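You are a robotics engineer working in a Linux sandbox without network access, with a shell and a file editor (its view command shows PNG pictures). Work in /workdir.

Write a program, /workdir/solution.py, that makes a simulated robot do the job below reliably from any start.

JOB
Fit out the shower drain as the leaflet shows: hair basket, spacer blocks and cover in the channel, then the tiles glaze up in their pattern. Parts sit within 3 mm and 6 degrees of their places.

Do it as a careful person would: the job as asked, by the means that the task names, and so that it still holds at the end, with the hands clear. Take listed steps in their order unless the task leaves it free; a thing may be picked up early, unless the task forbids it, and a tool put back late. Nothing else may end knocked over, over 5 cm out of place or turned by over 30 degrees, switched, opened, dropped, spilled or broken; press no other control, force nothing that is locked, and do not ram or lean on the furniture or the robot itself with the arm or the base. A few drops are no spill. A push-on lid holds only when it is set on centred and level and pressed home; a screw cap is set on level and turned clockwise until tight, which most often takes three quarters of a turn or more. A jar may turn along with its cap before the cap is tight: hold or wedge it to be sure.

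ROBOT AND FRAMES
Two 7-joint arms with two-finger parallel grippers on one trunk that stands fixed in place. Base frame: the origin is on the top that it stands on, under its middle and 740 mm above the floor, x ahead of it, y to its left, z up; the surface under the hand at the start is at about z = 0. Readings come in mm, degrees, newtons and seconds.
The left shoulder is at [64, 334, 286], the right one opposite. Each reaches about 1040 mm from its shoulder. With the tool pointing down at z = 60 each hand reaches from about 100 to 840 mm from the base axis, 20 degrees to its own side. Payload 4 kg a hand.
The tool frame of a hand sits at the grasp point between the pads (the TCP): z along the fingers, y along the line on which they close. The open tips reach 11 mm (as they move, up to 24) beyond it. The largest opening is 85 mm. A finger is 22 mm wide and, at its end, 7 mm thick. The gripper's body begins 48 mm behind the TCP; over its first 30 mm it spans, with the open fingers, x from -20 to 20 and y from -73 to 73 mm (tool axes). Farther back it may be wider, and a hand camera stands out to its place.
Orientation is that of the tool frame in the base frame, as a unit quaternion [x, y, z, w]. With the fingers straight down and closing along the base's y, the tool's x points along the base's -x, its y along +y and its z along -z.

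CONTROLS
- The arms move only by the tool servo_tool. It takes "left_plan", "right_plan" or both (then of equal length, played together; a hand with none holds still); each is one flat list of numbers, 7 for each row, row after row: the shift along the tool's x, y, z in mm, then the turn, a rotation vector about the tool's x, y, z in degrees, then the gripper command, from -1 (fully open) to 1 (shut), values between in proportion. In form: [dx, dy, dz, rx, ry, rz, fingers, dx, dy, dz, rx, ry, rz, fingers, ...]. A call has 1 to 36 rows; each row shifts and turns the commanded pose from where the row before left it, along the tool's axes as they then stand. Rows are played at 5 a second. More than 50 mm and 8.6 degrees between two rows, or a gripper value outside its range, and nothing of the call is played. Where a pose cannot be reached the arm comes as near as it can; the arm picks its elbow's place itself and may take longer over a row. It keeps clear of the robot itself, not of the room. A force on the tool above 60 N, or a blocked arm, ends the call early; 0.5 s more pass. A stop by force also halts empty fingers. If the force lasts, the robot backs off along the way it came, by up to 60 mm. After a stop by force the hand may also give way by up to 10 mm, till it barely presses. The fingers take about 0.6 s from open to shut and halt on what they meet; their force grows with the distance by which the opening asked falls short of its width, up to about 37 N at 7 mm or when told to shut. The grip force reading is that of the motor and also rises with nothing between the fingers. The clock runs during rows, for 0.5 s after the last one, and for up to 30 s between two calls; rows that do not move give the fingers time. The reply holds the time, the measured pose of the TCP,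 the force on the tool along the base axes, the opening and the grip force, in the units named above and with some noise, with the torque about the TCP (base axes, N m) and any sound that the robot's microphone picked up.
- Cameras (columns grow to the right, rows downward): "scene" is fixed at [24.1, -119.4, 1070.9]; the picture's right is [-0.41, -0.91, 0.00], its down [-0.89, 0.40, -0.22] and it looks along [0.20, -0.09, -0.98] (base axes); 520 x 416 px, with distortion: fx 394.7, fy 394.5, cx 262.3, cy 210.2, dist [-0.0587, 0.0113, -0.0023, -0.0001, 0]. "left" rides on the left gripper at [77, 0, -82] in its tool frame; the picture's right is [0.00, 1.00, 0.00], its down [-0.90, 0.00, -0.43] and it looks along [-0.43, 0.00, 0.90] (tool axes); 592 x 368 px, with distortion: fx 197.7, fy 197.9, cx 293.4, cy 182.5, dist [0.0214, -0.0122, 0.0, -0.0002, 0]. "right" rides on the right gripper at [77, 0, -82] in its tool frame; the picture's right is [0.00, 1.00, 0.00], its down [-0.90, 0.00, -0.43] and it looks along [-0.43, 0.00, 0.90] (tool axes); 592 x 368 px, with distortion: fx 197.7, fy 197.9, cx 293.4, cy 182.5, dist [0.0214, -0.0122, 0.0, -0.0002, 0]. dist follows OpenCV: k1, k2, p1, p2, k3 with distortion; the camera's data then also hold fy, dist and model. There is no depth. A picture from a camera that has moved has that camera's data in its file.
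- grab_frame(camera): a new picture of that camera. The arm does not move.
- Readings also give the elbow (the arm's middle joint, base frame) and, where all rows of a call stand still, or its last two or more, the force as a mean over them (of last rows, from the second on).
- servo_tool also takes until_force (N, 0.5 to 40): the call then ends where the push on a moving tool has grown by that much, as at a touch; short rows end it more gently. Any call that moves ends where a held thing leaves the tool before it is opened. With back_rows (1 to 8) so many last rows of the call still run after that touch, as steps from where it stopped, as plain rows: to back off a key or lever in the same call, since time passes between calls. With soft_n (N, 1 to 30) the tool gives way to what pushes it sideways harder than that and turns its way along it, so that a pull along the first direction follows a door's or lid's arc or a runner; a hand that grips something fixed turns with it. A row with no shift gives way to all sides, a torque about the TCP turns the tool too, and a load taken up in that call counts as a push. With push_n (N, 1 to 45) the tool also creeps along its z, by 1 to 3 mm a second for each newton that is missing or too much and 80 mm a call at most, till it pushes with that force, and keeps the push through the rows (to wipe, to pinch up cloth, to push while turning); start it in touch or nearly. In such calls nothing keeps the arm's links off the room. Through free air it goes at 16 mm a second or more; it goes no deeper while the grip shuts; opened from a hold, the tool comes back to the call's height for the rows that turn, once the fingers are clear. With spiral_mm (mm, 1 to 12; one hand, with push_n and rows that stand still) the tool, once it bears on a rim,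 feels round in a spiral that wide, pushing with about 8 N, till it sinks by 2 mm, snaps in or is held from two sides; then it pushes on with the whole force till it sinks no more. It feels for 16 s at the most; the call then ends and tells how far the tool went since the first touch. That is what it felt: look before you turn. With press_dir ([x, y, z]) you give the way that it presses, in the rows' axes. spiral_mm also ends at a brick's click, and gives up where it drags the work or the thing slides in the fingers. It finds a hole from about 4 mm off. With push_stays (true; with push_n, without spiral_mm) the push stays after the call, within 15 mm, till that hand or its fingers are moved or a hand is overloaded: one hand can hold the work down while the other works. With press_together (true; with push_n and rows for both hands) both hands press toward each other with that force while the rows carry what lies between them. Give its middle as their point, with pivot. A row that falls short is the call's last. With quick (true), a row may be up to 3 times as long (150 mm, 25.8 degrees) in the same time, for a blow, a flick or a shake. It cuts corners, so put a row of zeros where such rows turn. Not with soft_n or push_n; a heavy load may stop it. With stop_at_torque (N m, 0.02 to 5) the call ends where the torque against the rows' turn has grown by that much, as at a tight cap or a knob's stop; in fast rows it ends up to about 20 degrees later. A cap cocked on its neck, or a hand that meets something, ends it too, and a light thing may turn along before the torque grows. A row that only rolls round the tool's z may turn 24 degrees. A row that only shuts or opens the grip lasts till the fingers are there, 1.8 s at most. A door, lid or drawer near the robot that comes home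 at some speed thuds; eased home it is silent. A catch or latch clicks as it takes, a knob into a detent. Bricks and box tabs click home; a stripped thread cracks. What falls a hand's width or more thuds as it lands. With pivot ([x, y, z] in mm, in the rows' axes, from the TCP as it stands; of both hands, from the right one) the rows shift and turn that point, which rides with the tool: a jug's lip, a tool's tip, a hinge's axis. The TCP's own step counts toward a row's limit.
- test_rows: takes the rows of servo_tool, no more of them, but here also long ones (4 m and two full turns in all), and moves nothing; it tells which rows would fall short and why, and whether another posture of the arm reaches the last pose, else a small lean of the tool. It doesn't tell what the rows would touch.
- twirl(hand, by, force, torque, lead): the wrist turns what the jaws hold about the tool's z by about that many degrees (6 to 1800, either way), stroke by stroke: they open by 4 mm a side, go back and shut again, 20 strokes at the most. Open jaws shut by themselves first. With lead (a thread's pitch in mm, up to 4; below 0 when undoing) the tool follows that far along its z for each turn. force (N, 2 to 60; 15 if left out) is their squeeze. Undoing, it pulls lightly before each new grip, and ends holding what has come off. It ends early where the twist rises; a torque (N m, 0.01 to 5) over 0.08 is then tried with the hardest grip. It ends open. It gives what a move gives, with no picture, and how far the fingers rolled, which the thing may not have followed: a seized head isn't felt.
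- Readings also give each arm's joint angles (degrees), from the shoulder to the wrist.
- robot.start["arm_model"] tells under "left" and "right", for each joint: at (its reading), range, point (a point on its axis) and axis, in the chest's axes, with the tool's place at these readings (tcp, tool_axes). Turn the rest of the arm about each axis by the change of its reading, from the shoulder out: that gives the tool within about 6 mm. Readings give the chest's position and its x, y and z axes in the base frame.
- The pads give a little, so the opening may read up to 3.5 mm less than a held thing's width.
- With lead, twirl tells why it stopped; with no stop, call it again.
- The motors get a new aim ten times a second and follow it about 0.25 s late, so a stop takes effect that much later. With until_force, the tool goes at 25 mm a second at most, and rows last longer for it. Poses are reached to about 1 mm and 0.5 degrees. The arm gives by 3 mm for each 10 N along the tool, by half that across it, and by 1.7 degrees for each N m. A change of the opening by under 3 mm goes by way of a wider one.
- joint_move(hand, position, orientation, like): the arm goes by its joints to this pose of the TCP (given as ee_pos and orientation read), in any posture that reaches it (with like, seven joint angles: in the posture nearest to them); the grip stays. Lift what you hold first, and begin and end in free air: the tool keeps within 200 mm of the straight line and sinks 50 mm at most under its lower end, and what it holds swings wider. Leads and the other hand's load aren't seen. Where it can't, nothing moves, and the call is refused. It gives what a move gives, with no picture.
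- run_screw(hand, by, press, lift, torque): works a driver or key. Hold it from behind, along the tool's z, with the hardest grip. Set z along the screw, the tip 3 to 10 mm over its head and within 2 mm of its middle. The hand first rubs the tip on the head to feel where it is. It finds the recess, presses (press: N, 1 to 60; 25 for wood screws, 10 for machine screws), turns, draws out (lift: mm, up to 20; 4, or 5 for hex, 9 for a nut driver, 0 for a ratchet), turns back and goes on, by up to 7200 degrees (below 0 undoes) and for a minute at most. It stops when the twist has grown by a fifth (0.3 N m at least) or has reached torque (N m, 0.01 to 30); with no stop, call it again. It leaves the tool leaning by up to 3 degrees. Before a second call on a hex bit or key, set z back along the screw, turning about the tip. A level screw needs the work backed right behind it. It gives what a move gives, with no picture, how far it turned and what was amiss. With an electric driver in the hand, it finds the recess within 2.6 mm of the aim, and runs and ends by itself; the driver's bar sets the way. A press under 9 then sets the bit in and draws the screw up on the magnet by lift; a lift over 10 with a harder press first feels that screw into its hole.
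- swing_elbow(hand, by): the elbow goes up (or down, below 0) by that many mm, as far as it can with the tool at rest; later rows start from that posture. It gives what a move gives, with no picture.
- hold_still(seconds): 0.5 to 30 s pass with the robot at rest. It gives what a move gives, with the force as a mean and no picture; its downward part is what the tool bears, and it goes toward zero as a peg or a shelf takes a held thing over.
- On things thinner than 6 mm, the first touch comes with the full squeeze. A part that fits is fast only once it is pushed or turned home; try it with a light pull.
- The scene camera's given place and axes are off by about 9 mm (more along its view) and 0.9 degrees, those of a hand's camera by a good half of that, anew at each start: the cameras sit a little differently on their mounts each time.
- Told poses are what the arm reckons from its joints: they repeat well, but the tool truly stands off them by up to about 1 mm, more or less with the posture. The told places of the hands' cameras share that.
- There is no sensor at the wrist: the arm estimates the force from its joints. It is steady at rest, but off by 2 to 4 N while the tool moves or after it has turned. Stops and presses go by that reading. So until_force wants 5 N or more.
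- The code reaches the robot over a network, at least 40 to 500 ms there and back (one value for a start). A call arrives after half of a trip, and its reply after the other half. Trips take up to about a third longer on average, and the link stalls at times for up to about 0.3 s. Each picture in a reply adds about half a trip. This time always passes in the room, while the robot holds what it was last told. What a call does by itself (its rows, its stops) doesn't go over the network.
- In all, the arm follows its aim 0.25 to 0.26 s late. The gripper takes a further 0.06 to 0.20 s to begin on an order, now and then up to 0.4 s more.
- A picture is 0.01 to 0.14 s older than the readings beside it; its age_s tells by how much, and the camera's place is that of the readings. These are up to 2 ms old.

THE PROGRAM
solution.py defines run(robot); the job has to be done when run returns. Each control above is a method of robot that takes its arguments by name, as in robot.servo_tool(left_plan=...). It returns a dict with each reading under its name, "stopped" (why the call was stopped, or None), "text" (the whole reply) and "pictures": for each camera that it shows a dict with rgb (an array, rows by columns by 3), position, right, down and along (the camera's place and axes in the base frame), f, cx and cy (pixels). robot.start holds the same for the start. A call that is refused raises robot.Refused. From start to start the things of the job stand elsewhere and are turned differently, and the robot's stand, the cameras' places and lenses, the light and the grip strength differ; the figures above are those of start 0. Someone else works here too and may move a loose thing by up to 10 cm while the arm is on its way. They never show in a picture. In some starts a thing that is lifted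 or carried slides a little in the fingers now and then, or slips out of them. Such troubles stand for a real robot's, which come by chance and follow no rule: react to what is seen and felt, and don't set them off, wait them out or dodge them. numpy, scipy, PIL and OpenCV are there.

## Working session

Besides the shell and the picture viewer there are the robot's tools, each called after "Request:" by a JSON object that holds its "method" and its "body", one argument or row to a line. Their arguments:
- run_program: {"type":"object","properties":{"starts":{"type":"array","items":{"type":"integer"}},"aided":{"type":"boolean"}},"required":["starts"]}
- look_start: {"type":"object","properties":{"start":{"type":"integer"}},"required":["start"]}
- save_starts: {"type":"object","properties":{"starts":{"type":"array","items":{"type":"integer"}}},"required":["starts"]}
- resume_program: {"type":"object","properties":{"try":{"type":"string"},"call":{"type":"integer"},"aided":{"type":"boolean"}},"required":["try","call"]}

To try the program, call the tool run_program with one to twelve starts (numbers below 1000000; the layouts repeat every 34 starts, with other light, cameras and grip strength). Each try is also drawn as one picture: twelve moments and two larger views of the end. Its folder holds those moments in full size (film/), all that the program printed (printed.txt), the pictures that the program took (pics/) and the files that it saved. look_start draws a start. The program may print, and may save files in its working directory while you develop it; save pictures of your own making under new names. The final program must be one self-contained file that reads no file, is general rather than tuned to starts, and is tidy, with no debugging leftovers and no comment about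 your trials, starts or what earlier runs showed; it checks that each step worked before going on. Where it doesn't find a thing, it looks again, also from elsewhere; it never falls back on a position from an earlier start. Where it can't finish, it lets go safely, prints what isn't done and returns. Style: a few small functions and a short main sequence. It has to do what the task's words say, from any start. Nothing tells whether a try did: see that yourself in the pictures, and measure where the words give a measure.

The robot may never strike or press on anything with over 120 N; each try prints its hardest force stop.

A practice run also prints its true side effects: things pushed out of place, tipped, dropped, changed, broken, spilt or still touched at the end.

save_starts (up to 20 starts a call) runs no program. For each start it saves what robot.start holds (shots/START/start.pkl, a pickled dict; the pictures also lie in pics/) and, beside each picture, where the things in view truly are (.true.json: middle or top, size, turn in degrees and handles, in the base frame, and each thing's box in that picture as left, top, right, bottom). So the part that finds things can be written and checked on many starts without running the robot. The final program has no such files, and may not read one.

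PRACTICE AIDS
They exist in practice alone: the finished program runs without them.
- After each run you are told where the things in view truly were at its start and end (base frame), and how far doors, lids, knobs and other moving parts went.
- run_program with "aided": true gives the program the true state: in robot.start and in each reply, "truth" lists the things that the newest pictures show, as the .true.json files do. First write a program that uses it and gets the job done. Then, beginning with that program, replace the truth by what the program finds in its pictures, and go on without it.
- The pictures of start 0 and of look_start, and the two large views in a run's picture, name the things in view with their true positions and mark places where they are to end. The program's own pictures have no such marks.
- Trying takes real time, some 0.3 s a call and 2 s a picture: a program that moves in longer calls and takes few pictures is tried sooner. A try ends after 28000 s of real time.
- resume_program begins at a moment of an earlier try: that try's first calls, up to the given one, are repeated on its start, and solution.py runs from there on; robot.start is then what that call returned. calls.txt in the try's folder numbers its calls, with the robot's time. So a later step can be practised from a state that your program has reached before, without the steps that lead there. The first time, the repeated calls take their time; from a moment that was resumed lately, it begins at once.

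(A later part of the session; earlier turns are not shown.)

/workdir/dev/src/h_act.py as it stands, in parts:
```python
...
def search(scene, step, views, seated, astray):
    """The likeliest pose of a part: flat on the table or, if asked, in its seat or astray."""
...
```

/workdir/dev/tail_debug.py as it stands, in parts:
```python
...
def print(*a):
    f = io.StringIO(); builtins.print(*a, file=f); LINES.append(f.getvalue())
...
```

Request:
{"method": "run_program", "body": {
  "starts": [102,316,433,403,50,175,480,530,570,611,633,659],
  "aided": true
}}

```text
start 102: the program ran to its end; ended at 1209 s after 620 calls; force stops 0; side effects: none; picture: runs/016_start102/film.png
truly, at the start (base frame, mm): hair basket middle [81.0, -224.0, 23.0], turned 68.0 degrees; spacer block middle [-27.0, -207.0, 7.0], turned 151.0 degrees; spacer block middle [215.0, -435.0, 7.0], turned -101.0 degrees; drain cover middle [424.0, -447.0, 4.0], turned 85.0 degrees; blue mosaic tile middle [429.0, -127.0, 6.0], turned -116.0 degrees; white mosaic tile middle [362.0, -235.0, 6.0], turned 175.0 degrees; green mosaic tile middle [300.0, -162.0, 6.0], turned 90.0 degrees; green mosaic tile middle [200.0, -219.0, 6.0], turned -92.0 degrees; white mosaic tile middle [242.0, -49.0, 6.0], turned 73.0 degrees; blue mosaic tile middle [446.0, -224.0, 6.0], turned 26.0 degrees; jet leaflet middle [594.0, 137.0, 133.0], turned -90.0 degrees; chrome trim ring middle [425.0, 47.0, 17.0], turned -90.0 degrees; drain leaflet middle [594.0, -393.0, 133.0], turned -90.0 degrees; furred jet nozzle middle [340.0, 12.0, 18.0], turned -90.0 degrees; retainer nut middle [410.0, 137.0, 11.0], turned -90.0 degrees; white jet nozzle middle [260.0, 12.0, 18.0], turned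 -90.0 degrees
truly, at the end (base frame, mm): spacer block middle [296.0, -373.0, 53.0], turned -90.0 degrees; spacer block middle [295.0, -594.0, 53.0], turned -90.0 degrees; drain cover middle [296.0, -483.0, 64.0], turned 90.0 degrees; blue mosaic tile middle [296.0, -359.0, 70.0], turned 90.0 degrees; white mosaic tile middle [296.0, -409.0, 70.0], turned -91.0 degrees; green mosaic tile middle [295.0, -506.0, 70.0], turned -91.0 degrees; green mosaic tile middle [296.0, -458.0, 70.0], turned -90.0 degrees; white mosaic tile middle [296.0, -556.0, 70.0], turned 90.0 degrees; blue mosaic tile middle [294.0, -604.0, 70.0], turned 89.0 degrees; seat ring middle [410.0, 207.0, 5.0], turned -90.0 degrees; retainer nut middle [410.0, 137.0, 11.0], turned -90.0 degrees; jet leaflet middle [594.0, 137.0, 133.0], turned -90.0 degrees
 609.3 TROUBLE the green tile did not come over its place
 678.3 TROUBLE the green tile is not in the fingers
 908.2 TROUBLE the blue tile does not go down into its place
channel (295.2 -483.3 0.0 | -90.1) views 106 t 1209.1

start 316: the program ran to its end; ended at 1869 s after 948 calls; force stops 0; side effects: none; picture: runs/016_start316/film.png
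truly, at the start (base frame, mm): hair basket middle [240.0, 1.0, 23.0], turned 42.0 degrees; spacer block middle [57.0, -428.0, 7.0], turned -99.0 degrees; spacer block middle [156.0, -12.0, 7.0], turned 17.0 degrees; drain cover middle [321.0, -452.0, 4.0], turned 75.0 degrees; blue mosaic tile middle [437.0, -28.0, 6.0], turned 104.0 degrees; white mosaic tile middle [22.0, -123.0, 6.0], turned -175.0 degrees; green mosaic tile middle [341.0, -235.0, 6.0], turned 122.0 degrees; green mosaic tile middle [98.0, -160.0, 6.0], turned 125.0 degrees; white mosaic tile middle [189.0, -142.0, 6.0], turned 64.0 degrees; blue mosaic tile middle [337.0, -6.0, 6.0], turned 53.0 degrees; drain leaflet middle [494.0, -293.0, 133.0], turned -90.0 degrees; jet leaflet middle [494.0, 237.0, 133.0], turned -90.0 degrees; chrome trim ring middle [325.0, 147.0, 17.0], turned -90.0 degrees; furred jet nozzle middle [240.0, 112.0, 18.0], turned -90.0 degrees
truly, at the end (base frame, mm): spacer block middle [196.0, -493.0, 53.0], turned 91.0 degrees; drain cover middle [196.0, -384.0, 64.0], turned 90.0 degrees; blue mosaic tile middle [196.0, -506.0, 70.0], turned -90.0 degrees; white mosaic tile middle [195.0, -458.0, 70.0], turned -90.0 degrees; green mosaic tile middle [196.0, -409.0, 70.0], turned 90.0 degrees; green mosaic tile middle [196.0, -359.0, 70.0], turned 0.0 degrees; white mosaic tile middle [195.0, -311.0, 70.0], turned -90.0 degrees; blue mosaic tile middle [195.0, -262.0, 70.0], turned 0.0 degrees; jet leaflet middle [494.0, 237.0, 133.0], turned -90.0 degrees; retainer nut middle [310.0, 237.0, 11.0], turned -90.0 degrees; seat ring middle [310.0, 307.0, 5.0], turned -90.0 degrees; chrome trim ring middle [325.0, 147.0, 17.0], turned -90.0 degrees; red scrap tray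 middle [190.0, 389.0, 13.0], turned -90.0 degrees; furred jet nozzle middle [240.0, 112.0, 18.0], turned -90.0 degrees
 498.2 TROUBLE the green tile does not go down into its place
 771.9 TROUBLE the green tile does not go down into its place
1102.8 TROUBLE the white tile is not in the fingers
1163.4 TROUBLE the white tile is not in the fingers
1312.3 TROUBLE the white tile is not in the fingers
1673.5 TROUBLE the blue tile does not go down into its place
channel (194.7 -383.1 0.0 | -90.0) views 161 t 1868.8

start 433: the program ran to its end; ended at 874 s after 411 calls; force stops 0; side effects: none; picture: runs/016_start433/film.png
truly, at the start (base frame, mm): hair basket middle [25.0, -147.0, 23.0], turned 50.0 degrees; spacer block middle [112.0, -100.0, 7.0], turned 158.0 degrees; spacer block middle [211.0, -212.0, 7.0], turned -59.0 degrees; drain cover middle [413.0, -403.0, 4.0], turned -85.0 degrees; blue mosaic tile middle [314.0, -108.0, 6.0], turned -92.0 degrees; white mosaic tile middle [267.0, 35.0, 6.0], turned -19.0 degrees; green mosaic tile middle [292.0, -36.0, 6.0], turned 180.0 degrees; green mosaic tile middle [162.0, -370.0, 6.0], turned 5.0 degrees; white mosaic tile middle [427.0, -191.0, 6.0], turned 155.0 degrees; blue mosaic tile middle [390.0, 19.0, 6.0], turned 20.0 degrees; drain leaflet middle [591.0, -308.0, 133.0], turned -88.0 degrees; chrome trim ring middle [425.0, 147.0, 17.0], turned -90.0 degrees; furred jet nozzle middle [340.0, 112.0, 18.0], turned -90.0 degrees; jet leaflet middle [594.0, 237.0, 133.0], turned -90.0 degrees; white jet nozzle middle [260.0, 112.0, 18.0], turned -90.0 degrees; retainer nut middle [410.0, 237.0, 11.0], turned -90.0 degrees
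truly, at the end (base frame, mm): spacer block middle [294.0, -492.0, 53.0], turned 90.0 degrees; spacer block middle [295.0, -274.0, 53.0], turned 90.0 degrees; drain cover middle [295.0, -383.0, 64.0], turned -90.0 degrees; blue mosaic tile middle [295.0, -505.0, 70.0], turned 89.0 degrees; white mosaic tile middle [295.0, -457.0, 70.0], turned 180.0 degrees; green mosaic tile middle [296.0, -358.0, 70.0], turned 180.0 degrees; green mosaic tile middle [295.0, -407.0, 70.0], turned 90.0 degrees; white mosaic tile middle [296.0, -310.0, 70.0], turned 90.0 degrees; blue mosaic tile middle [296.0, -260.0, 70.0], turned 0.0 degrees; retainer nut middle [410.0, 237.0, 11.0], turned -90.0 degrees; red scrap tray middle [290.0, 389.0, 13.0], turned -90.0 degrees; jet leaflet middle [594.0, 237.0, 133.0], turned -90.0 degrees; chrome trim ring middle [425.0, 147.0, 17.0], turned -90.0 degrees; furred jet nozzle middle [340.0, 112.0, 18.0], turned -90.0 degrees; white jet nozzle middle [260.0, 112.0, 18.0], turned -90.0 degrees
channel (295.2 -383.6 0.0 | -90.2) views 78 t  874.3

start 403: the program ran to its end; ended at 901 s after 464 calls; force stops 0; side effects: none; picture: runs/016_start403/film.png
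truly, at the start (base frame, mm): hair basket middle [52.0, -88.0, 23.0], turned 88.0 degrees; spacer block middle [290.0, -159.0, 7.0], turned 91.0 degrees; spacer block middle [156.0, -391.0, 7.0], turned -23.0 degrees; drain cover middle [450.0, -401.0, 4.0], turned -93.0 degrees; blue mosaic tile middle [129.0, -253.0, 6.0], turned 65.0 degrees; white mosaic tile middle [301.0, 41.0, 6.0], turned 37.0 degrees; green mosaic tile middle [363.0, -124.0, 6.0], turned 7.0 degrees; green mosaic tile middle [402.0, 33.0, 6.0], turned -45.0 degrees; white mosaic tile middle [201.0, -162.0, 6.0], turned 140.0 degrees; blue mosaic tile middle [512.0, -57.0, 6.0], turned -5.0 degrees; drain leaflet middle [596.0, -344.0, 133.0], turned -90.0 degrees; jet leaflet middle [594.0, 237.0, 133.0], turned -90.0 degrees; chrome trim ring middle [425.0, 147.0, 17.0], turned -90.0 degrees; furred jet nozzle middle [340.0, 112.0, 18.0], turned -90.0 degrees; retainer nut middle [410.0, 237.0, 11.0], turned -90.0 degrees; white jet nozzle middle [260.0, 112.0, 18.0], turned -90.0 degrees
truly, at the end (base frame, mm): drain cover middle [296.0, -383.0, 64.0], turned -90.0 degrees; blue mosaic tile middle [296.0, -506.0, 70.0], turned 180.0 degrees; white mosaic tile middle [297.0, -310.0, 70.0], turned 0.0 degrees; green mosaic tile middle [296.0, -359.0, 70.0], turned 0.0 degrees; green mosaic tile middle [296.0, -408.0, 70.0], turned 180.0 degrees; white mosaic tile middle [296.0, -458.0, 70.0], turned 0.0 degrees; blue mosaic tile middle [297.0, -261.0, 70.0], turned 0.0 degrees; retainer nut middle [410.0, 237.0, 11.0], turned -90.0 degrees; seat ring middle [410.0, 307.0, 5.0], turned -90.0 degrees; red scrap tray middle [290.0, 389.0, 13.0], turned -90.0 degrees; jet leaflet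 middle [594.0, 237.0, 133.0], turned -90.0 degrees; chrome trim ring middle [425.0, 147.0, 17.0], turned -90.0 degrees; furred jet nozzle middle [340.0, 112.0, 18.0], turned -90.0 degrees; white jet nozzle middle [260.0, 112.0, 18.0], turned -90.0 degrees
channel (294.8 -383.2 0.0 | -90.1) views 86 t  900.9

start 50: the program ran to its end; ended at 1607 s after 810 calls; force stops 0; side effects: none; picture: runs/016_start50/film.png
truly, at the start (base frame, mm): hair basket middle [255.0, 56.0, 23.0], turned -80.0 degrees; spacer block middle [234.0, -64.0, 7.0], turned -123.0 degrees; spacer block middle [235.0, -399.0, 7.0], turned -175.0 degrees; drain cover middle [406.0, -396.0, 4.0], turned -88.0 degrees; blue mosaic tile middle [387.0, -57.0, 6.0], turned -66.0 degrees; white mosaic tile middle [238.0, -139.0, 6.0], turned -38.0 degrees; green mosaic tile middle [172.0, -430.0, 6.0], turned -159.0 degrees; green mosaic tile middle [92.0, -120.0, 6.0], turned -40.0 degrees; white mosaic tile middle [350.0, -166.0, 6.0], turned 79.0 degrees; blue mosaic tile middle [397.0, 38.0, 6.0], turned -11.0 degrees; drain leaflet middle [567.0, -284.0, 133.0], turned -87.0 degrees; lift rod middle [625.0, -920.0, 65.0], turned -90.0 degrees; chrome trim ring middle [425.0, 147.0, 17.0], turned -90.0 degrees; red cartridge middle [520.0, -920.0, 35.0], turned -90.0 degrees; furred jet nozzle middle [340.0, 112.0, 18.0], turned -90.0 degrees; tall trim bell middle [370.0, -905.0, 18.0], turned -90.0 degrees
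truly, at the end (base frame, mm): spacer block middle [294.0, -273.0, 53.0], turned -90.0 degrees; drain cover middle [295.0, -383.0, 64.0], turned -90.0 degrees; blue mosaic tile middle [295.0, -260.0, 70.0], turned 180.0 degrees; white mosaic tile middle [294.0, -456.0, 70.0], turned -180.0 degrees; green mosaic tile middle [295.0, -358.0, 70.0], turned -180.0 degrees; green mosaic tile middle [295.0, -407.0, 70.0], turned 90.0 degrees; white mosaic tile middle [295.0, -309.0, 70.0], turned 90.0 degrees; blue mosaic tile middle [295.0, -505.0, 70.0], turned -180.0 degrees; retainer nut middle [410.0, 237.0, 11.0], turned -90.0 degrees; seat ring middle [410.0, 307.0, 5.0], turned -90.0 degrees; red scrap tray middle [290.0, 389.0, 13.0], turned -90.0 degrees; jet leaflet middle [594.0, 237.0, 133.0], turned -90.0 degrees; chrome trim ring middle [425.0, 147.0, 17.0], turned -90.0 degrees; furred jet nozzle middle [340.0, 112.0, 18.0], turned -90.0 degrees; white jet nozzle middle [260.0, 112.0, 18.0], turned -90.0 degrees
 521.5 TROUBLE the cover is not where it was
1009.8 TROUBLE the white tile does not go down into its place
1216.8 TROUBLE the white tile does not go down into its place
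1438.1 TROUBLE the blue tile is not in the fingers
channel (294.6 -382.7 0.0 | -90.0) views 133 t 1606.6

start 175: the program ran to its end; ended at 2204 s after 1031 calls; force stops 0; side effects: none; picture: runs/016_start175/film.png
truly, at the start (base frame, mm): hair basket middle [5.0, 136.0, 23.0], turned -8.0 degrees; spacer block middle [28.0, -135.0, 7.0], turned -3.0 degrees; spacer block middle [99.0, -46.0, 7.0], turned -17.0 degrees; drain cover middle [309.0, -227.0, 4.0], turned -92.0 degrees; blue mosaic tile middle [264.0, 45.0, 6.0], turned -83.0 degrees; white mosaic tile middle [100.0, 106.0, 6.0], turned 137.0 degrees; green mosaic tile middle [255.0, 244.0, 6.0], turned 79.0 degrees; green mosaic tile middle [-8.0, 208.0, 6.0], turned 112.0 degrees; white mosaic tile middle [341.0, -22.0, 6.0], turned 12.0 degrees; blue mosaic tile middle [290.0, 142.0, 6.0], turned 57.0 degrees; drain leaflet middle [488.0, -101.0, 133.0], turned -90.0 degrees; jet leaflet middle [494.0, 437.0, 133.0], turned -90.0 degrees; chrome trim ring middle [325.0, 347.0, 17.0], turned -90.0 degrees; furred jet nozzle middle [240.0, 312.0, 18.0], turned -90.0 degrees; retainer nut middle [310.0, 437.0, 11.0], turned -90.0 degrees; white jet nozzle middle [160.0, 312.0, 18.0], turned -90.0 degrees
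truly, at the end (base frame, mm): spacer block middle [194.0, -293.0, 53.0], turned 90.0 degrees; spacer block middle [195.0, -73.0, 53.0], turned 90.0 degrees; drain cover middle [195.0, -182.0, 64.0], turned -90.0 degrees; blue mosaic tile middle [195.0, -305.0, 70.0], turned 0.0 degrees; white mosaic tile middle [195.0, -109.0, 70.0], turned -180.0 degrees; green mosaic tile middle [196.0, -157.0, 70.0], turned 0.0 degrees; green mosaic tile middle [195.0, -207.0, 70.0], turned -90.0 degrees; white mosaic tile middle [195.0, -255.0, 70.0], turned 90.0 degrees; blue mosaic tile middle [195.0, -61.0, 70.0], turned 0.0 degrees; jet leaflet middle [494.0, 437.0, 133.0], turned -90.0 degrees; tall trim bell middle [270.0, -705.0, 18.0], turned -90.0 degrees; chrome trim ring middle [325.0, 347.0, 17.0], turned -90.0 degrees; furred jet nozzle middle [240.0, 312.0, 18.0], turned -90.0 degrees; retainer nut middle [310.0, 437.0, 11.0], turned -90.0 degrees; base ring middle [270.0, -795.0, 4.0], turned -90.0 degrees; white jet nozzle middle [160.0, 312.0, 18.0], turned -90.0 degrees
 758.0 TROUBLE the blue tile is not in the fingers
 824.1 TROUBLE the blue tile did not come over its place
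1099.9 TROUBLE the blue tile does not go down into its place
1476.4 TROUBLE the blue tile did not come over its place
1556.5 TROUBLE the blue tile did not come over its place
1713.4 TROUBLE the blue tile does not go down into its place
1950.9 TROUBLE the blue tile does not go down into its p

start 480: the program ran to its end; ended at 984 s after 525 calls; force stops 0; side effects: none; picture: runs/016_start480/film.png
truly, at the start (base frame, mm): hair basket middle [285.0, -223.0, 23.0], turned -164.0 degrees; spacer block middle [342.0, -150.0, 7.0], turned 88.0 degrees; spacer block middle [40.0, -225.0, 7.0], turned 97.0 degrees; drain cover middle [408.0, -441.0, 4.0], turned -96.0 degrees; blue mosaic tile middle [345.0, -55.0, 6.0], turned 32.0 degrees; white mosaic tile middle [170.0, -331.0, 6.0], turned -70.0 degrees; green mosaic tile middle [219.0, -138.0, 6.0], turned 142.0 degrees; green mosaic tile middle [143.0, -496.0, 6.0], turned 64.0 degrees; white mosaic tile middle [381.0, -241.0, 6.0], turned 152.0 degrees; blue mosaic tile middle [451.0, -161.0, 6.0], turned 8.0 degrees; drain leaflet middle [569.0, -427.0, 133.0], turned -90.0 degrees; jet leaflet middle [594.0, 137.0, 133.0], turned -90.0 degrees; chrome trim ring middle [425.0, 47.0, 17.0], turned -90.0 degrees; furred jet nozzle middle [340.0, 12.0, 18.0], turned -90.0 degrees; retainer nut middle [410.0, 137.0, 11.0], turned -90.0 degrees; white jet nozzle middle [260.0, 12.0, 18.0], turned -90.0 degrees
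truly, at the end (base frame, mm): spacer block middle [295.0, -373.0, 53.0], turned 90.0 degrees; drain cover middle [294.0, -483.0, 64.0], turned -90.0 degrees; blue mosaic tile middle [295.0, -360.0, 70.0], turned 0.0 degrees; white mosaic tile middle [294.0, -556.0, 70.0], turned 0.0 degrees; green mosaic tile middle [294.0, -506.0, 70.0], turned 0.0 degrees; green mosaic tile middle [295.0, -458.0, 70.0], turned 0.0 degrees; white mosaic tile middle [295.0, -410.0, 70.0], turned 0.0 degrees; blue mosaic tile middle [294.0, -605.0, 70.0], turned 180.0 degrees; red scrap tray middle [290.0, 289.0, 13.0], turned -90.0 degrees; seat ring middle [410.0, 207.0, 5.0], turned -90.0 degrees; retainer nut middle [410.0, 137.0, 11.0], turned -90.0 degrees; jet leaflet middle [594.0, 137.0, 133.0], turned -90.0 degrees
 181.3 TROUBLE the hair basket is not where it was
channel (294.9 -483.3 0.0 | -90.2) views 92 t  984.5

start 530: the program ran to its end; ended at 1137 s after 570 calls; force stops 0; side effects: none; picture: runs/016_start530/film.png
truly, at the start (base frame, mm): hair basket middle [221.0, -10.0, 23.0], turned -36.0 degrees; spacer block middle [-23.0, -122.0, 7.0], turned 109.0 degrees; spacer block middle [139.0, -268.0, 7.0], turned 156.0 degrees; drain cover middle [364.0, -417.0, 4.0], turned -93.0 degrees; blue mosaic tile middle [395.0, -68.0, 6.0], turned 4.0 degrees; white mosaic tile middle [104.0, -21.0, 6.0], turned -53.0 degrees; green mosaic tile middle [344.0, -158.0, 6.0], turned -127.0 degrees; green mosaic tile middle [318.0, -28.0, 6.0], turned -58.0 degrees; white mosaic tile middle [160.0, -113.0, 6.0], turned 165.0 degrees; blue mosaic tile middle [243.0, -138.0, 6.0], turned -179.0 degrees; drain leaflet middle [527.0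, -325.0, 133.0], turned -92.0 degrees; jet leaflet middle [544.0, 187.0, 133.0], turned -90.0 degrees; chrome trim ring middle [375.0, 97.0, 17.0], turned -90.0 degrees; furred jet nozzle middle [290.0, 62.0, 18.0], turned -90.0 degrees; retainer nut middle [360.0, 187.0, 11.0], turned -90.0 degrees; white jet nozzle middle [210.0, 62.0, 18.0], turned -90.0 degrees
truly, at the end (base frame, mm): spacer block middle [245.0, -323.0, 53.0], turned -91.0 degrees; spacer block middle [245.0, -542.0, 53.0], turned -90.0 degrees; drain cover middle [246.0, -433.0, 64.0], turned -90.0 degrees; blue mosaic tile middle [245.0, -556.0, 70.0], turned -90.0 degrees; white mosaic tile middle [247.0, -507.0, 70.0], turned 180.0 degrees; green mosaic tile middle [245.0, -409.0, 70.0], turned 179.0 degrees; green mosaic tile middle [247.0, -457.0, 70.0], turned 180.0 degrees; white mosaic tile middle [246.0, -359.0, 70.0], turned 90.0 degrees; blue mosaic tile middle [247.0, -311.0, 70.0], turned 180.0 degrees; jet leaflet middle [544.0, 187.0, 133.0], turned -90.0 degrees; seat ring middle [360.0, 257.0, 5.0], turned -90.0 degrees; retainer nut middle [360.0, 187.0, 11.0], turned -90.0 degrees; red scrap tray middle [240.0, 339.0, 13.0], turned -90.0 degrees; chrome trim ring middle [375.0, 97.0, 17.0], turned -90.0 degrees
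 362.9 TROUBLE the orange spacer block is not where it was
 922.4 TROUBLE the blue tile did not come over its place
channel (245.8 -433.5 0.0 | -90.2) views 107 t 1136.7

start 570: the program ran to its end; ended at 937 s after 470 calls; force stops 0; side effects: none; picture: runs/016_start570/film.png
truly, at the start (base frame, mm): hair basket middle [390.0, -140.0, 23.0], turned -165.0 degrees; spacer block middle [17.0, -198.0, 7.0], turned 176.0 degrees; spacer block middle [200.0, -375.0, 7.0], turned -2.0 degrees; drain cover middle [414.0, -473.0, 4.0], turned 102.0 degrees; blue mosaic tile middle [255.0, -169.0, 6.0], turned -46.0 degrees; white mosaic tile middle [145.0, -291.0, 6.0], turned 88.0 degrees; green mosaic tile middle [378.0, -55.0, 6.0], turned 28.0 degrees; green mosaic tile middle [306.0, -243.0, 6.0], turned 84.0 degrees; white mosaic tile middle [448.0, -234.0, 6.0], turned -21.0 degrees; blue mosaic tile middle [466.0, -113.0, 6.0], turned -175.0 degrees; drain leaflet middle [597.0, -411.0, 133.0], turned -90.0 degrees; jet leaflet middle [594.0, 137.0, 133.0], turned -90.0 degrees; chrome trim ring middle [425.0, 47.0, 17.0], turned -90.0 degrees; furred jet nozzle middle [340.0, 12.0, 18.0], turned -90.0 degrees; retainer nut middle [410.0, 137.0, 11.0], turned -90.0 degrees; white jet nozzle middle [260.0, 12.0, 18.0], turned -90.0 degrees
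truly, at the end (base frame, mm): spacer block middle [296.0, -374.0, 53.0], turned 90.0 degrees; spacer block middle [295.0, -593.0, 53.0], turned -90.0 degrees; drain cover middle [295.0, -484.0, 64.0], turned 90.0 degrees; blue mosaic tile middle [296.0, -607.0, 70.0], turned 180.0 degrees; white mosaic tile middle [295.0, -557.0, 70.0], turned 0.0 degrees; green mosaic tile middle [296.0, -459.0, 70.0], turned -90.0 degrees; green mosaic tile middle [296.0, -509.0, 70.0], turned 0.0 degrees; white mosaic tile middle [296.0, -410.0, 70.0], turned 180.0 degrees; blue mosaic tile middle [297.0, -362.0, 70.0], turned 90.0 degrees; red scrap tray middle [290.0, 289.0, 13.0], turned -90.0 degrees; seat ring middle [410.0, 207.0, 5.0], turned -90.0 degrees; retainer nut middle [410.0, 137.0, 11.0], turned -90.0 degrees; jet leaflet middle [594.0, 137.0, 133.0], turned -90.0 degrees
channel (294.6 -483.4 0.0 | -90.1) views 83 t  937.0

start 611: the program ran to its end; ended at 978 s after 461 calls; force stops 0; side effects: none; picture: runs/016_start611/film.png
truly, at the start (base frame, mm): hair basket middle [282.0, 39.0, 23.0], turned 96.0 degrees; spacer block middle [66.0, -166.0, 7.0], turned -31.0 degrees; spacer block middle [471.0, -237.0, 7.0], turned -175.0 degrees; drain cover middle [400.0, -404.0, 4.0], turned -93.0 degrees; blue mosaic tile middle [360.0, 4.0, 6.0], turned -162.0 degrees; white mosaic tile middle [130.0, -58.0, 6.0], turned -102.0 degrees; green mosaic tile middle [401.0, -203.0, 6.0], turned 74.0 degrees; green mosaic tile middle [301.0, -129.0, 6.0], turned 161.0 degrees; white mosaic tile middle [159.0, -323.0, 6.0], turned 79.0 degrees; blue mosaic tile middle [441.0, -44.0, 6.0], turned 6.0 degrees; chrome trim ring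 middle [425.0, 147.0, 17.0], turned -90.0 degrees; furred jet nozzle middle [340.0, 112.0, 18.0], turned -90.0 degrees; jet leaflet middle [594.0, 237.0, 133.0], turned -90.0 degrees; drain leaflet middle [594.0, -293.0, 133.0], turned -90.0 degrees; white jet nozzle middle [260.0, 112.0, 18.0], turned -90.0 degrees; retainer nut middle [410.0, 237.0, 11.0], turned -90.0 degrees
truly, at the end (base frame, mm): spacer block middle [296.0, -274.0, 53.0], turned -91.0 degrees; spacer block middle [295.0, -493.0, 53.0], turned -90.0 degrees; drain cover middle [296.0, -383.0, 64.0], turned 90.0 degrees; blue mosaic tile middle [296.0, -506.0, 70.0], turned 90.0 degrees; white mosaic tile middle [296.0, -310.0, 70.0], turned 180.0 degrees; green mosaic tile middle [296.0, -358.0, 70.0], turned 0.0 degrees; green mosaic tile middle [296.0, -407.0, 70.0], turned 0.0 degrees; white mosaic tile middle [296.0, -456.0, 70.0], turned -90.0 degrees; blue mosaic tile middle [295.0, -261.0, 70.0], turned 0.0 degrees; retainer nut middle [410.0, 237.0, 11.0], turned -90.0 degrees; seat ring middle [410.0, 307.0, 5.0], turned -90.0 degrees; red scrap tray middle [290.0, 389.0, 13.0], turned -90.0 degrees; jet leaflet middle [594.0, 237.0, 133.0], turned -90.0 degrees; chrome trim ring middle [425.0, 147.0, 17.0], turned -90.0 degrees; furred jet nozzle middle [340.0, 112.0, 18.0], turned -90.0 degrees; white jet nozzle middle [260.0, 112.0, 18.0], turned -90.0 degrees
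 244.0 TROUBLE the orange spacer block is not where it was
channel (295.3 -383.2 0.0 | -89.9) views 84 t  978.2

start 633: the program ran to its end; ended at 1053 s after 504 calls; force stops 0; side effects: none; picture: runs/016_start633/film.png
truly, at the start (base frame, mm): hair basket middle [121.0, -179.0, 23.0], turned -8.0 degrees; spacer block middle [212.0, -127.0, 7.0], turned 19.0 degrees; spacer block middle [205.0, -438.0, 7.0], turned 142.0 degrees; drain cover middle [413.0, -358.0, 4.0], turned -87.0 degrees; blue mosaic tile middle [105.0, 17.0, 6.0], turned 129.0 degrees; white mosaic tile middle [307.0, 8.0, 6.0], turned 66.0 degrees; green mosaic tile middle [445.0, -95.0, 6.0], turned -111.0 degrees; green mosaic tile middle [333.0, -120.0, 6.0], turned -101.0 degrees; white mosaic tile middle [524.0, -77.0, 6.0], turned -120.0 degrees; blue mosaic tile middle [405.0, -22.0, 6.0], turned -10.0 degrees; drain leaflet middle [577.0, -370.0, 133.0], turned -92.0 degrees; chrome trim ring middle [425.0, 147.0, 17.0], turned -90.0 degrees; furred jet nozzle middle [340.0, 112.0, 18.0], turned -90.0 degrees; jet leaflet middle [594.0, 237.0, 133.0], turned -90.0 degrees; white jet nozzle middle [260.0, 112.0, 18.0], turned -90.0 degrees; retainer nut middle [410.0, 237.0, 11.0], turned -90.0 degrees
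truly, at the end (base frame, mm): drain cover middle [295.0, -384.0, 64.0], turned -90.0 degrees; blue mosaic tile middle [295.0, -262.0, 70.0], turned 180.0 degrees; white mosaic tile middle [295.0, -311.0, 70.0], turned 0.0 degrees; green mosaic tile middle [295.0, -360.0, 70.0], turned -180.0 degrees; green mosaic tile middle [295.0, -408.0, 70.0], turned 90.0 degrees; white mosaic tile middle [296.0, -457.0, 70.0], turned 0.0 degrees; blue mosaic tile middle [294.0, -506.0, 70.0], turned 180.0 degrees; retainer nut middle [410.0, 237.0, 11.0], turned -90.0 degrees; jet leaflet middle [594.0, 237.0, 133.0], turned -90.0 degrees; chrome trim ring middle [425.0, 147.0, 17.0], turned -90.0 degrees; furred jet nozzle middle [340.0, 112.0, 18.0], turned -90.0 degrees; white jet nozzle middle [260.0, 112.0, 18.0], turned -90.0 degrees
channel (295.1 -383.1 0.0 | -90.0) views 90 t 1052.4

start 659: the program ran to its end; ended at 932 s after 386 calls; force stops 0; side effects: none; picture: runs/016_start659/film.png
truly, at the start (base frame, mm): hair basket middle [88.0, -167.0, 23.0], turned 104.0 degrees; spacer block middle [181.0, -219.0, 7.0], turned -76.0 degrees; spacer block middle [202.0, -574.0, 7.0], turned -44.0 degrees; drain cover middle [425.0, -547.0, 4.0], turned 90.0 degrees; blue mosaic tile middle [390.0, -171.0, 6.0], turned 8.0 degrees; white mosaic tile middle [84.0, -83.0, 6.0], turned 10.0 degrees; green mosaic tile middle [433.0, -296.0, 6.0], turned 45.0 degrees; green mosaic tile middle [205.0, -290.0, 6.0], turned 13.0 degrees; white mosaic tile middle [398.0, -78.0, 6.0], turned 18.0 degrees; blue mosaic tile middle [313.0, -242.0, 6.0], turned 55.0 degrees; drain leaflet middle [588.0, -426.0, 133.0], turned -91.0 degrees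; furred jet nozzle middle [340.0, 12.0, 18.0], turned -90.0 degrees; chrome trim ring middle [425.0, 47.0, 17.0], turned -90.0 degrees; white jet nozzle middle [260.0, 12.0, 18.0], turned -90.0 degrees; jet leaflet middle [594.0, 137.0, 133.0], turned -90.0 degrees; retainer nut middle [410.0, 137.0, 11.0], turned -90.0 degrees
truly, at the end (base frame, mm): spacer block middle [296.0, -372.0, 53.0], turned -90.0 degrees; drain cover middle [295.0, -483.0, 64.0], turned 90.0 degrees; blue mosaic tile middle [296.0, -360.0, 70.0], turned 0.0 degrees; white mosaic tile middle [296.0, -557.0, 70.0], turned -90.0 degrees; green mosaic tile middle [296.0, -507.0, 70.0], turned -90.0 degrees; green mosaic tile middle [296.0, -459.0, 70.0], turned -1.0 degrees; white mosaic tile middle [295.0, -410.0, 70.0], turned -90.0 degrees; blue mosaic tile middle [295.0, -606.0, 70.0], turned -90.0 degrees; retainer nut middle [410.0, 137.0, 11.0], turned -90.0 degrees; jet leaflet middle [594.0, 137.0, 133.0], turned -90.0 degrees
channel (294.8 -482.8 0.0 | -90.0) views 75 t  932.2
```

View /workdir/runs/016_start175/film.png

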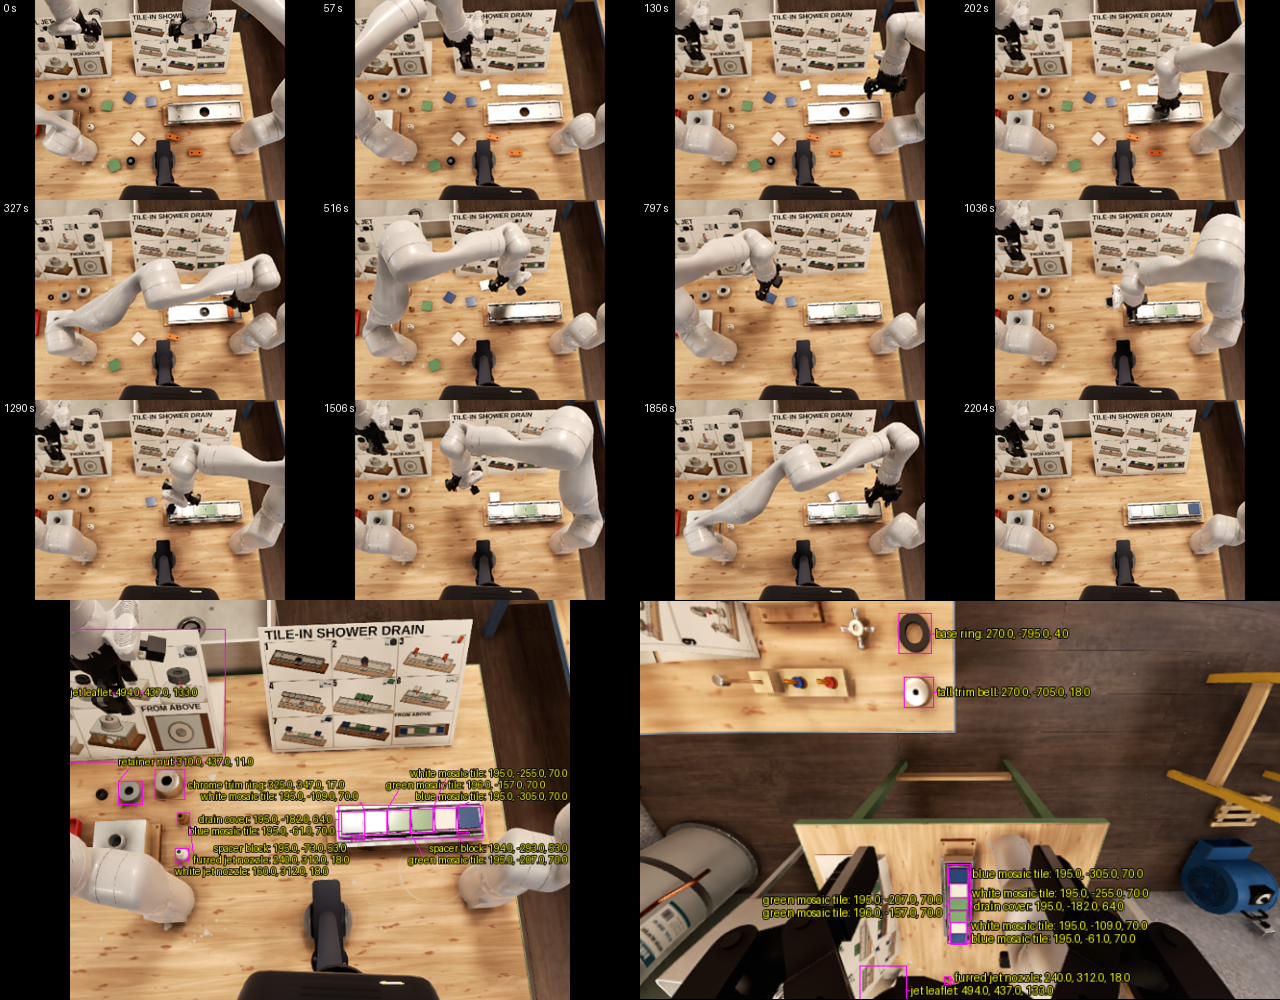

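```bash
cd /workdir; cp -r dev/src dev/src_016; grep -v '^ *[0-9.]*     [lr] ' runs/016_start175/dbg.txt | grep -E 'TRY|TROUBLE|FOUND|held|PLAN|Stopped' | sed -n '/blue tile/,$p' | cut -c1-150 | awk '/TRY/{printf "%s ", $7; t=1; next} {if(t) print ""; t=0; print}' | head -80
```

```text
 739.1 PLAN blue tile (289.3 141.3 0.0 | -32.9) -> (195.1 -59.8 64.0 | 89.7) left tilt 0 lean 0 cost 1.4 45 True doubt 0
 758.0 TROUBLE the blue tile is not in the fingers
 797.0 FOUND blue tile (286.1 137.2 0.0 | -28.4) [0. 0. 1.]
 797.0 PLAN blue tile (286.1 137.2 0.0 | -28.4) -> (195.1 -59.8 64.0 | 89.7) left tilt 0 lean 0 cost 1.8 45 True doubt 1
 824.1 TROUBLE the blue tile did not come over its place
1011.0 FOUND blue tile (207.0 -42.8 68.1 | 2.0) [0.01 0.01 1.  ]
1011.0 PLAN blue tile (207.0 -42.8 68.1 | 2.0) -> (195.1 -59.8 64.0 | -90.3) right tilt 0 lean 0 cost 2.5 45 True doubt 2
1041.2  v93 held blue tile (195.8 -59.7 99.8 | -90.0) dx [ 0.25  0.   -0.  ] TRUE [196.0, -59.0, 106.0] 0.0 tilt 1
up up up up up up up up up up up 
1099.9 TROUBLE the blue tile does not go down into its place
1289.6 FOUND blue tile (206.6 -42.2 67.9 | 1.7) [0.01 0.01 1.  ]
1289.6 PLAN blue tile (206.6 -42.2 67.9 | 1.7) -> (195.4 -59.8 64.0 | -90.1) right tilt 0 lean 0 cost 2.8 45 True doubt 3
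1359.1 PLAN blue tile (206.6 -42.2 67.9 | 1.7) -> (195.4 -59.1 64.0 | -90.1) right tilt 0 lean 0 cost 2.8 45 True doubt 3
1376.4  v118 held blue tile (195.9 -59.5 100.0 | -90.0) dx [0.33 0.   0.  ] TRUE [196.0, -59.0, 106.0] 0.0 tilt 1
up up 
1393.7 PLAN blue tile (264.2 45.0 0.0 | 6.5) -> (195.0 -304.1 64.0 | 89.9) left tilt 0 lean 0 cost 2.1 45 True doubt 0
1452.9 PLAN blue tile (264.2 45.0 0.0 | 6.5) -> (194.1 -305.0 64.0 | 89.8) left tilt 0 lean 0 cost 2.3 45 True doubt 0
1476.4 TROUBLE the blue tile did not come over its place
1519.5 FOUND blue tile (282.3 -61.8 0.0 | 0.6) [0. 0. 1.]
1519.5 PLAN blue tile (282.3 -61.8 0.0 | 0.6) -> (194.1 -305.0 64.0 | -90.2) left tilt 0 lean 0 cost 3.1 45 True doubt 1
1556.5 TROUBLE the blue tile did not come over its place
1605.5 FOUND blue tile (276.0 -151.8 0.0 | 20.8) [0. 0. 1.]
1605.5 PLAN blue tile (276.0 -151.8 0.0 | 20.8) -> (194.1 -305.0 64.0 | -90.2) left tilt 17 lean 17 cost 5.3 45 True doubt 2
1647.6  v136 held blue tile (193.9 -304.6 99.2 | -90.2) dx [-0.42  0.    0.  ] TRUE [194.0, -304.0, 103.0] 0.0 tilt 3
up up up up up up up up up up up 
1713.4 TROUBLE the blue tile does not go down into its place
1781.5 FOUND blue tile (277.3 -150.5 0.0 | 20.9) [0. 0. 1.]
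1781.5 PLAN blue tile (277.3 -150.5 0.0 | 20.9) -> (194.1 -305.0 64.0 | 89.8) left tilt -10 lean 10 cost 6.3 45 True doubt 3
1849.2 PLAN blue tile (277.3 -150.5 0.0 | 20.9) -> (194.4 -305.5 64.0 | 89.9) left tilt -10 lean 10 cost 6.3 45 True doubt 3
1884.5  v146 held blue tile (194.9 -305.1 99.9 | 89.9) dx [-0.16  0.   -0.  ] TRUE [196.0, -304.0, 104.0] 0.0 tilt 3
up up up up up up up up up up up 
1950.9 TROUBLE the blue tile does not go down into its place
2013.3 FOUND blue tile (277.4 -149.7 0.0 | 21.4) [0. 0. 1.]
2013.3 PLAN blue tile (277.4 -149.7 0.0 | 21.4) -> (194.4 -305.5 64.0 | -90.1) left tilt 17 lean 17 cost 5.9 45 True doubt 4
2079.6 PLAN blue tile (277.4 -149.7 0.0 | 21.4) -> (194.5 -305.3 64.0 | -90.1) left tilt 17 lean 17 cost 5.9 45 True doubt 4
2108.9  v156 held blue tile (194.3 -306.2 99.9 | -90.0) dx [0.64 0.   0.  ] TRUE [195.0, -305.0, 105.0] 0.0 tilt 0
up 
```

```bash
cd /workdir; cat > dev/t43.py <<'E'
import glob,re,sys
for f in sorted(glob.glob(sys.argv[1]+'*/dbg.txt')):
    o=[]
    for l in open(f):
        m=re.search(r'held (.*?) \(([-\d.]+) ([-\d.]+) ([-\d.]+).*dx \[(.*?)\] TRUE \[.*?, .*?, ([-\d.]+)\] \S+ tilt (\S+)',l)
        if m:
            k=m[1].split()[-1]; mid={'basket':23,'block':7,'cover':4,'tile':5.5}[k]; dz=float(m[5].split()[2]); z=float(m[4])
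            true=float(m[6])-mid-(z-dz)
            o.append('%s%s'%(k[0] if k!='block' else 's', '' if abs(true)<1.3 and abs(dz)<1 else '(%.1f est %.1f t%s)'%(true,dz,m[7])))
        if 'TROUBLE' in l and ('not in the fingers' in l or 'come over' in l): o.append('OUT:'+('lift' if 'fingers' in l else 'carry')+':'+re.search(r'the \w+ (\w+)',l)[1])
        if 'TROUBLE' in l and 'go down' in l: o.append('STUCK')
    print(f.split('/')[1],' '.join(o))
E
python3 dev/t43.py runs/016; python3 dev/t43.py runs/012; grep -B8 -A1 'not in the fingers' runs/016_start316/dbg.txt | cut -c1-170
```

```text
016_start102 b b s s(-3.2 est -2.6 t0) s c t OUT:carry:tile OUT:lift:tile t t t t(-1.7 est 0.0 t3) STUCK t t
016_start175 b s s c(-3.3 est -3.2 t0) t t t t OUT:lift:tile OUT:carry:tile t STUCK t OUT:carry:tile OUT:carry:tile t(-1.7 est 0.0 t3) STUCK t(-1.4 est -0.0 t3) STUCK t
016_start316 b s s s c t STUCK t STUCK t t OUT:lift:tile OUT:lift:tile t OUT:lift:tile t(-1.5 est -0.0 t4) t t(-2.2 est -0.0 t2) STUCK t
016_start403 b s s s c t t t t t t t
016_start433 b s s c t t t t t t
016_start480 b s s s c t t t t t t t
016_start50 b s s(-2.7 est 0.0 t2) c t t t t(-2.7 est 0.0 t7) STUCK t(-1.6 est 0.0 t4) STUCK t OUT:lift:tile t t
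016_start530 b(-2.2 est -0.0 t0) s s s s c t t t t t OUT:carry:tile t
016_start570 b s s s c t t t t t t t
016_start611 b s s c t t t t t t t
016_start633 b s s c c t t t t t t
016_start659 b s s c t t t t t t t
012_start139 
012_start175 STUCK OUT:lift:tile STUCK
012_start213 
012_start249 
012_start286 
012_start316 OUT:carry:tile OUT:carry:tile OUT:carry:tile OUT:carry:tile OUT:carry:tile OUT:carry:tile OUT:carry:tile OUT:carry:tile OUT:carry:tile OUT:carry:tile OUT:carry:tile OUT:carry:tile OUT:carry:tile OUT:carry:tile OUT:carry:tile OUT:lift:tile OUT:carry:tile OUT:carry:tile OUT:lift:tile
012_start368 
012_start403 STUCK
012_start433 
012_start50 STUCK STUCK STUCK OUT:lift:is OUT:lift:is OUT:lift:tile OUT:carry:tile
012_start86 STUCK
1084.8     l ok  [ 196.1 -405.8  125.8] miss [ 0.5  0.3 -0.3] op 55.2 F [0.8 1.4 0.2]  
1092.3  v101 l white tile True (188.8 -141.3 0.0 | 63.4) d [ 0.5  -0.25 -0.43] [0.93 0.89 0.92 0.89  nan] TRUE [189.0, -142.0, 6.0] 64.0 tilt 0
1096.4     l ok  [ 189.1 -139.7   50.3] miss [-0.2   0.31 -0.39] op 55.2 F [2.7 0.5 0.7]  G
1096.4  v102 l white tile True (188.7 -141.3 0.0 | 63.9) d [-0.01  0.12  0.45] [0.89 0.93 0.62 0.93  nan] TRUE [189.0, -142.0, 6.0] 64.0 tilt 0
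1097.9     l ok  [ 189.2 -139.4   37.7] miss [-0.22  0.88 -0.15] op 55.2 F [-1.1  1.7 -3.2]  G
1099.3     l ok  [ 189.1 -140.2   28.5] miss [-0.33  0.48 -0.18] op 55.2 F [-1.4 -1.2  4.1]  G
1100.8     l ok  [ 189.  -140.2   28.7] miss [-0.43  0.48  0.02] op 45.2 F [-0.8 -2.   4.4]  
1102.8     l ok  [ 188.7 -139.1  128.7] miss [-0.3  1.1  0. ] op 35.2 F [-1.6 -1.9  0.4]  
1102.8 TROUBLE the white tile is not in the fingers
1103.6     l NO  [ 188.7 -139.3  128.5] miss [ 0.  -0.2 -1.2] op 35.2 F [-1.7 -0.3  0.8] stopped in row 1 (left hand): the held thing left the tool; the commanded pose is
--
1146.7     l ok  [ 163.1 -156.2  169.6] miss [ 0.39  0.06 -0.4 ] op 55.2 F [0.7 0.8 1.1]  
1152.7  v106 l white tile True (193.5 -142.1 0.0 | 163.8) d [ 0.35 -0.16  0.02] [0.89 0.93 0.8  0.89  nan] TRUE [194.0, -143.0, 6.0] 74.0 tilt 0
1156.8     l ok  [ 194.1 -142.3   48.4] miss [ 0.61 -0.23 -0.38] op 55.2 F [0.4 1.7 1. ]  G
1156.8  v107 l white tile True (193.7 -142.2 0.0 | 163.7) d [-0.13  0.02 -0.11] [0.89 0.93 0.78 0.93  nan] TRUE [194.0, -143.0, 6.0] 74.0 tilt 0
1158.3     l ok  [ 193.2 -142.7   36.1] miss [-0.04 -0.7  -0.15] op 55.2 F [ 1.1 -1.6  1.4]  G
1159.7     l ok  [ 194.1 -142.3   26.8] miss [ 0.41 -0.64 -0.3 ] op 55.2 F [-0.6  1.6  2. ]  G
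1161.3     l ok  [ 194.4 -142.4   26.9] miss [ 0.71 -0.74 -0.2 ] op 44.8 F [-1.  -0.5 -0.2]  
1163.4     l ok  [ 194.7 -143.   127.5] miss [ 0.3 -0.6  0.6] op 35.2 F [-0.6  1.1 -0.7]  
1163.4 TROUBLE the white tile is not in the fingers
1164.2     l NO  [ 194.6 -143.1  127.2] miss [-0.1  -0.1  -1.51] op 35.2 F [ 0.1  1.1 -0.5] stopped in row 1 (left hand): the held thing left the tool; the commanded pose
--
1292.7     l ok  [ 196.4 -447.8  133.4] miss [ 0.04 -0.15 -0.01] op 55.2 F [ 1.2  0.1 -1.1]  
1301.7  v119 l white tile True (22.1 -122.3 0.0 | 4.9) d [-0.3  -0.05 -0.37] [0.86 0.89 0.94 0.86  nan] TRUE [22.0, -123.0, 6.0] -175.0 tilt 0
1305.8     l ok  [  23.9 -121.7   50.7] miss [-0.47  0.35 -0.6 ] op 55.2 F [ 0.6 -1.   0.2]  G
1305.8  v120 l white tile True (22.5 -122.5 0.0 | 5.7) d [ 0.3  -0.25  0.79] [0.89 0.93 0.82 0.93  nan] TRUE [22.0, -123.0, 6.0] -175.0 tilt 0
1307.2     l ok  [  24.9 -122.2   38.3] miss [-0.14  0.34 -0.38] op 55.2 F [-2.3  0.6  2.5]  G
1308.7     l ok  [  24.5 -122.7   29.2] miss [-0.31 -0.17 -0.33] op 55.2 F [ 0.5  0.7 -1.4]  G
1310.3     l ok  [  24.6 -122.8   29.2] miss [-0.21 -0.27 -0.33] op 45.2 F [-0.7 -1.7 -0.5]  
1312.3     l ok  [  24.3 -122.7  128.8] miss [-0.3  0.1 -0.4] op 35.2 F [ 0.6 -0.2 -4.9]  
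1312.3 TROUBLE the white tile is not in the fingers
1313.2     l NO  [  24.2 -122.7  128.1] miss [-0.1  0.  -1.7] op 35.2 F [ 0.9  0.3 -4.5] stopped in row 1 (left hand): the held thing left the tool; the commanded pose is
```

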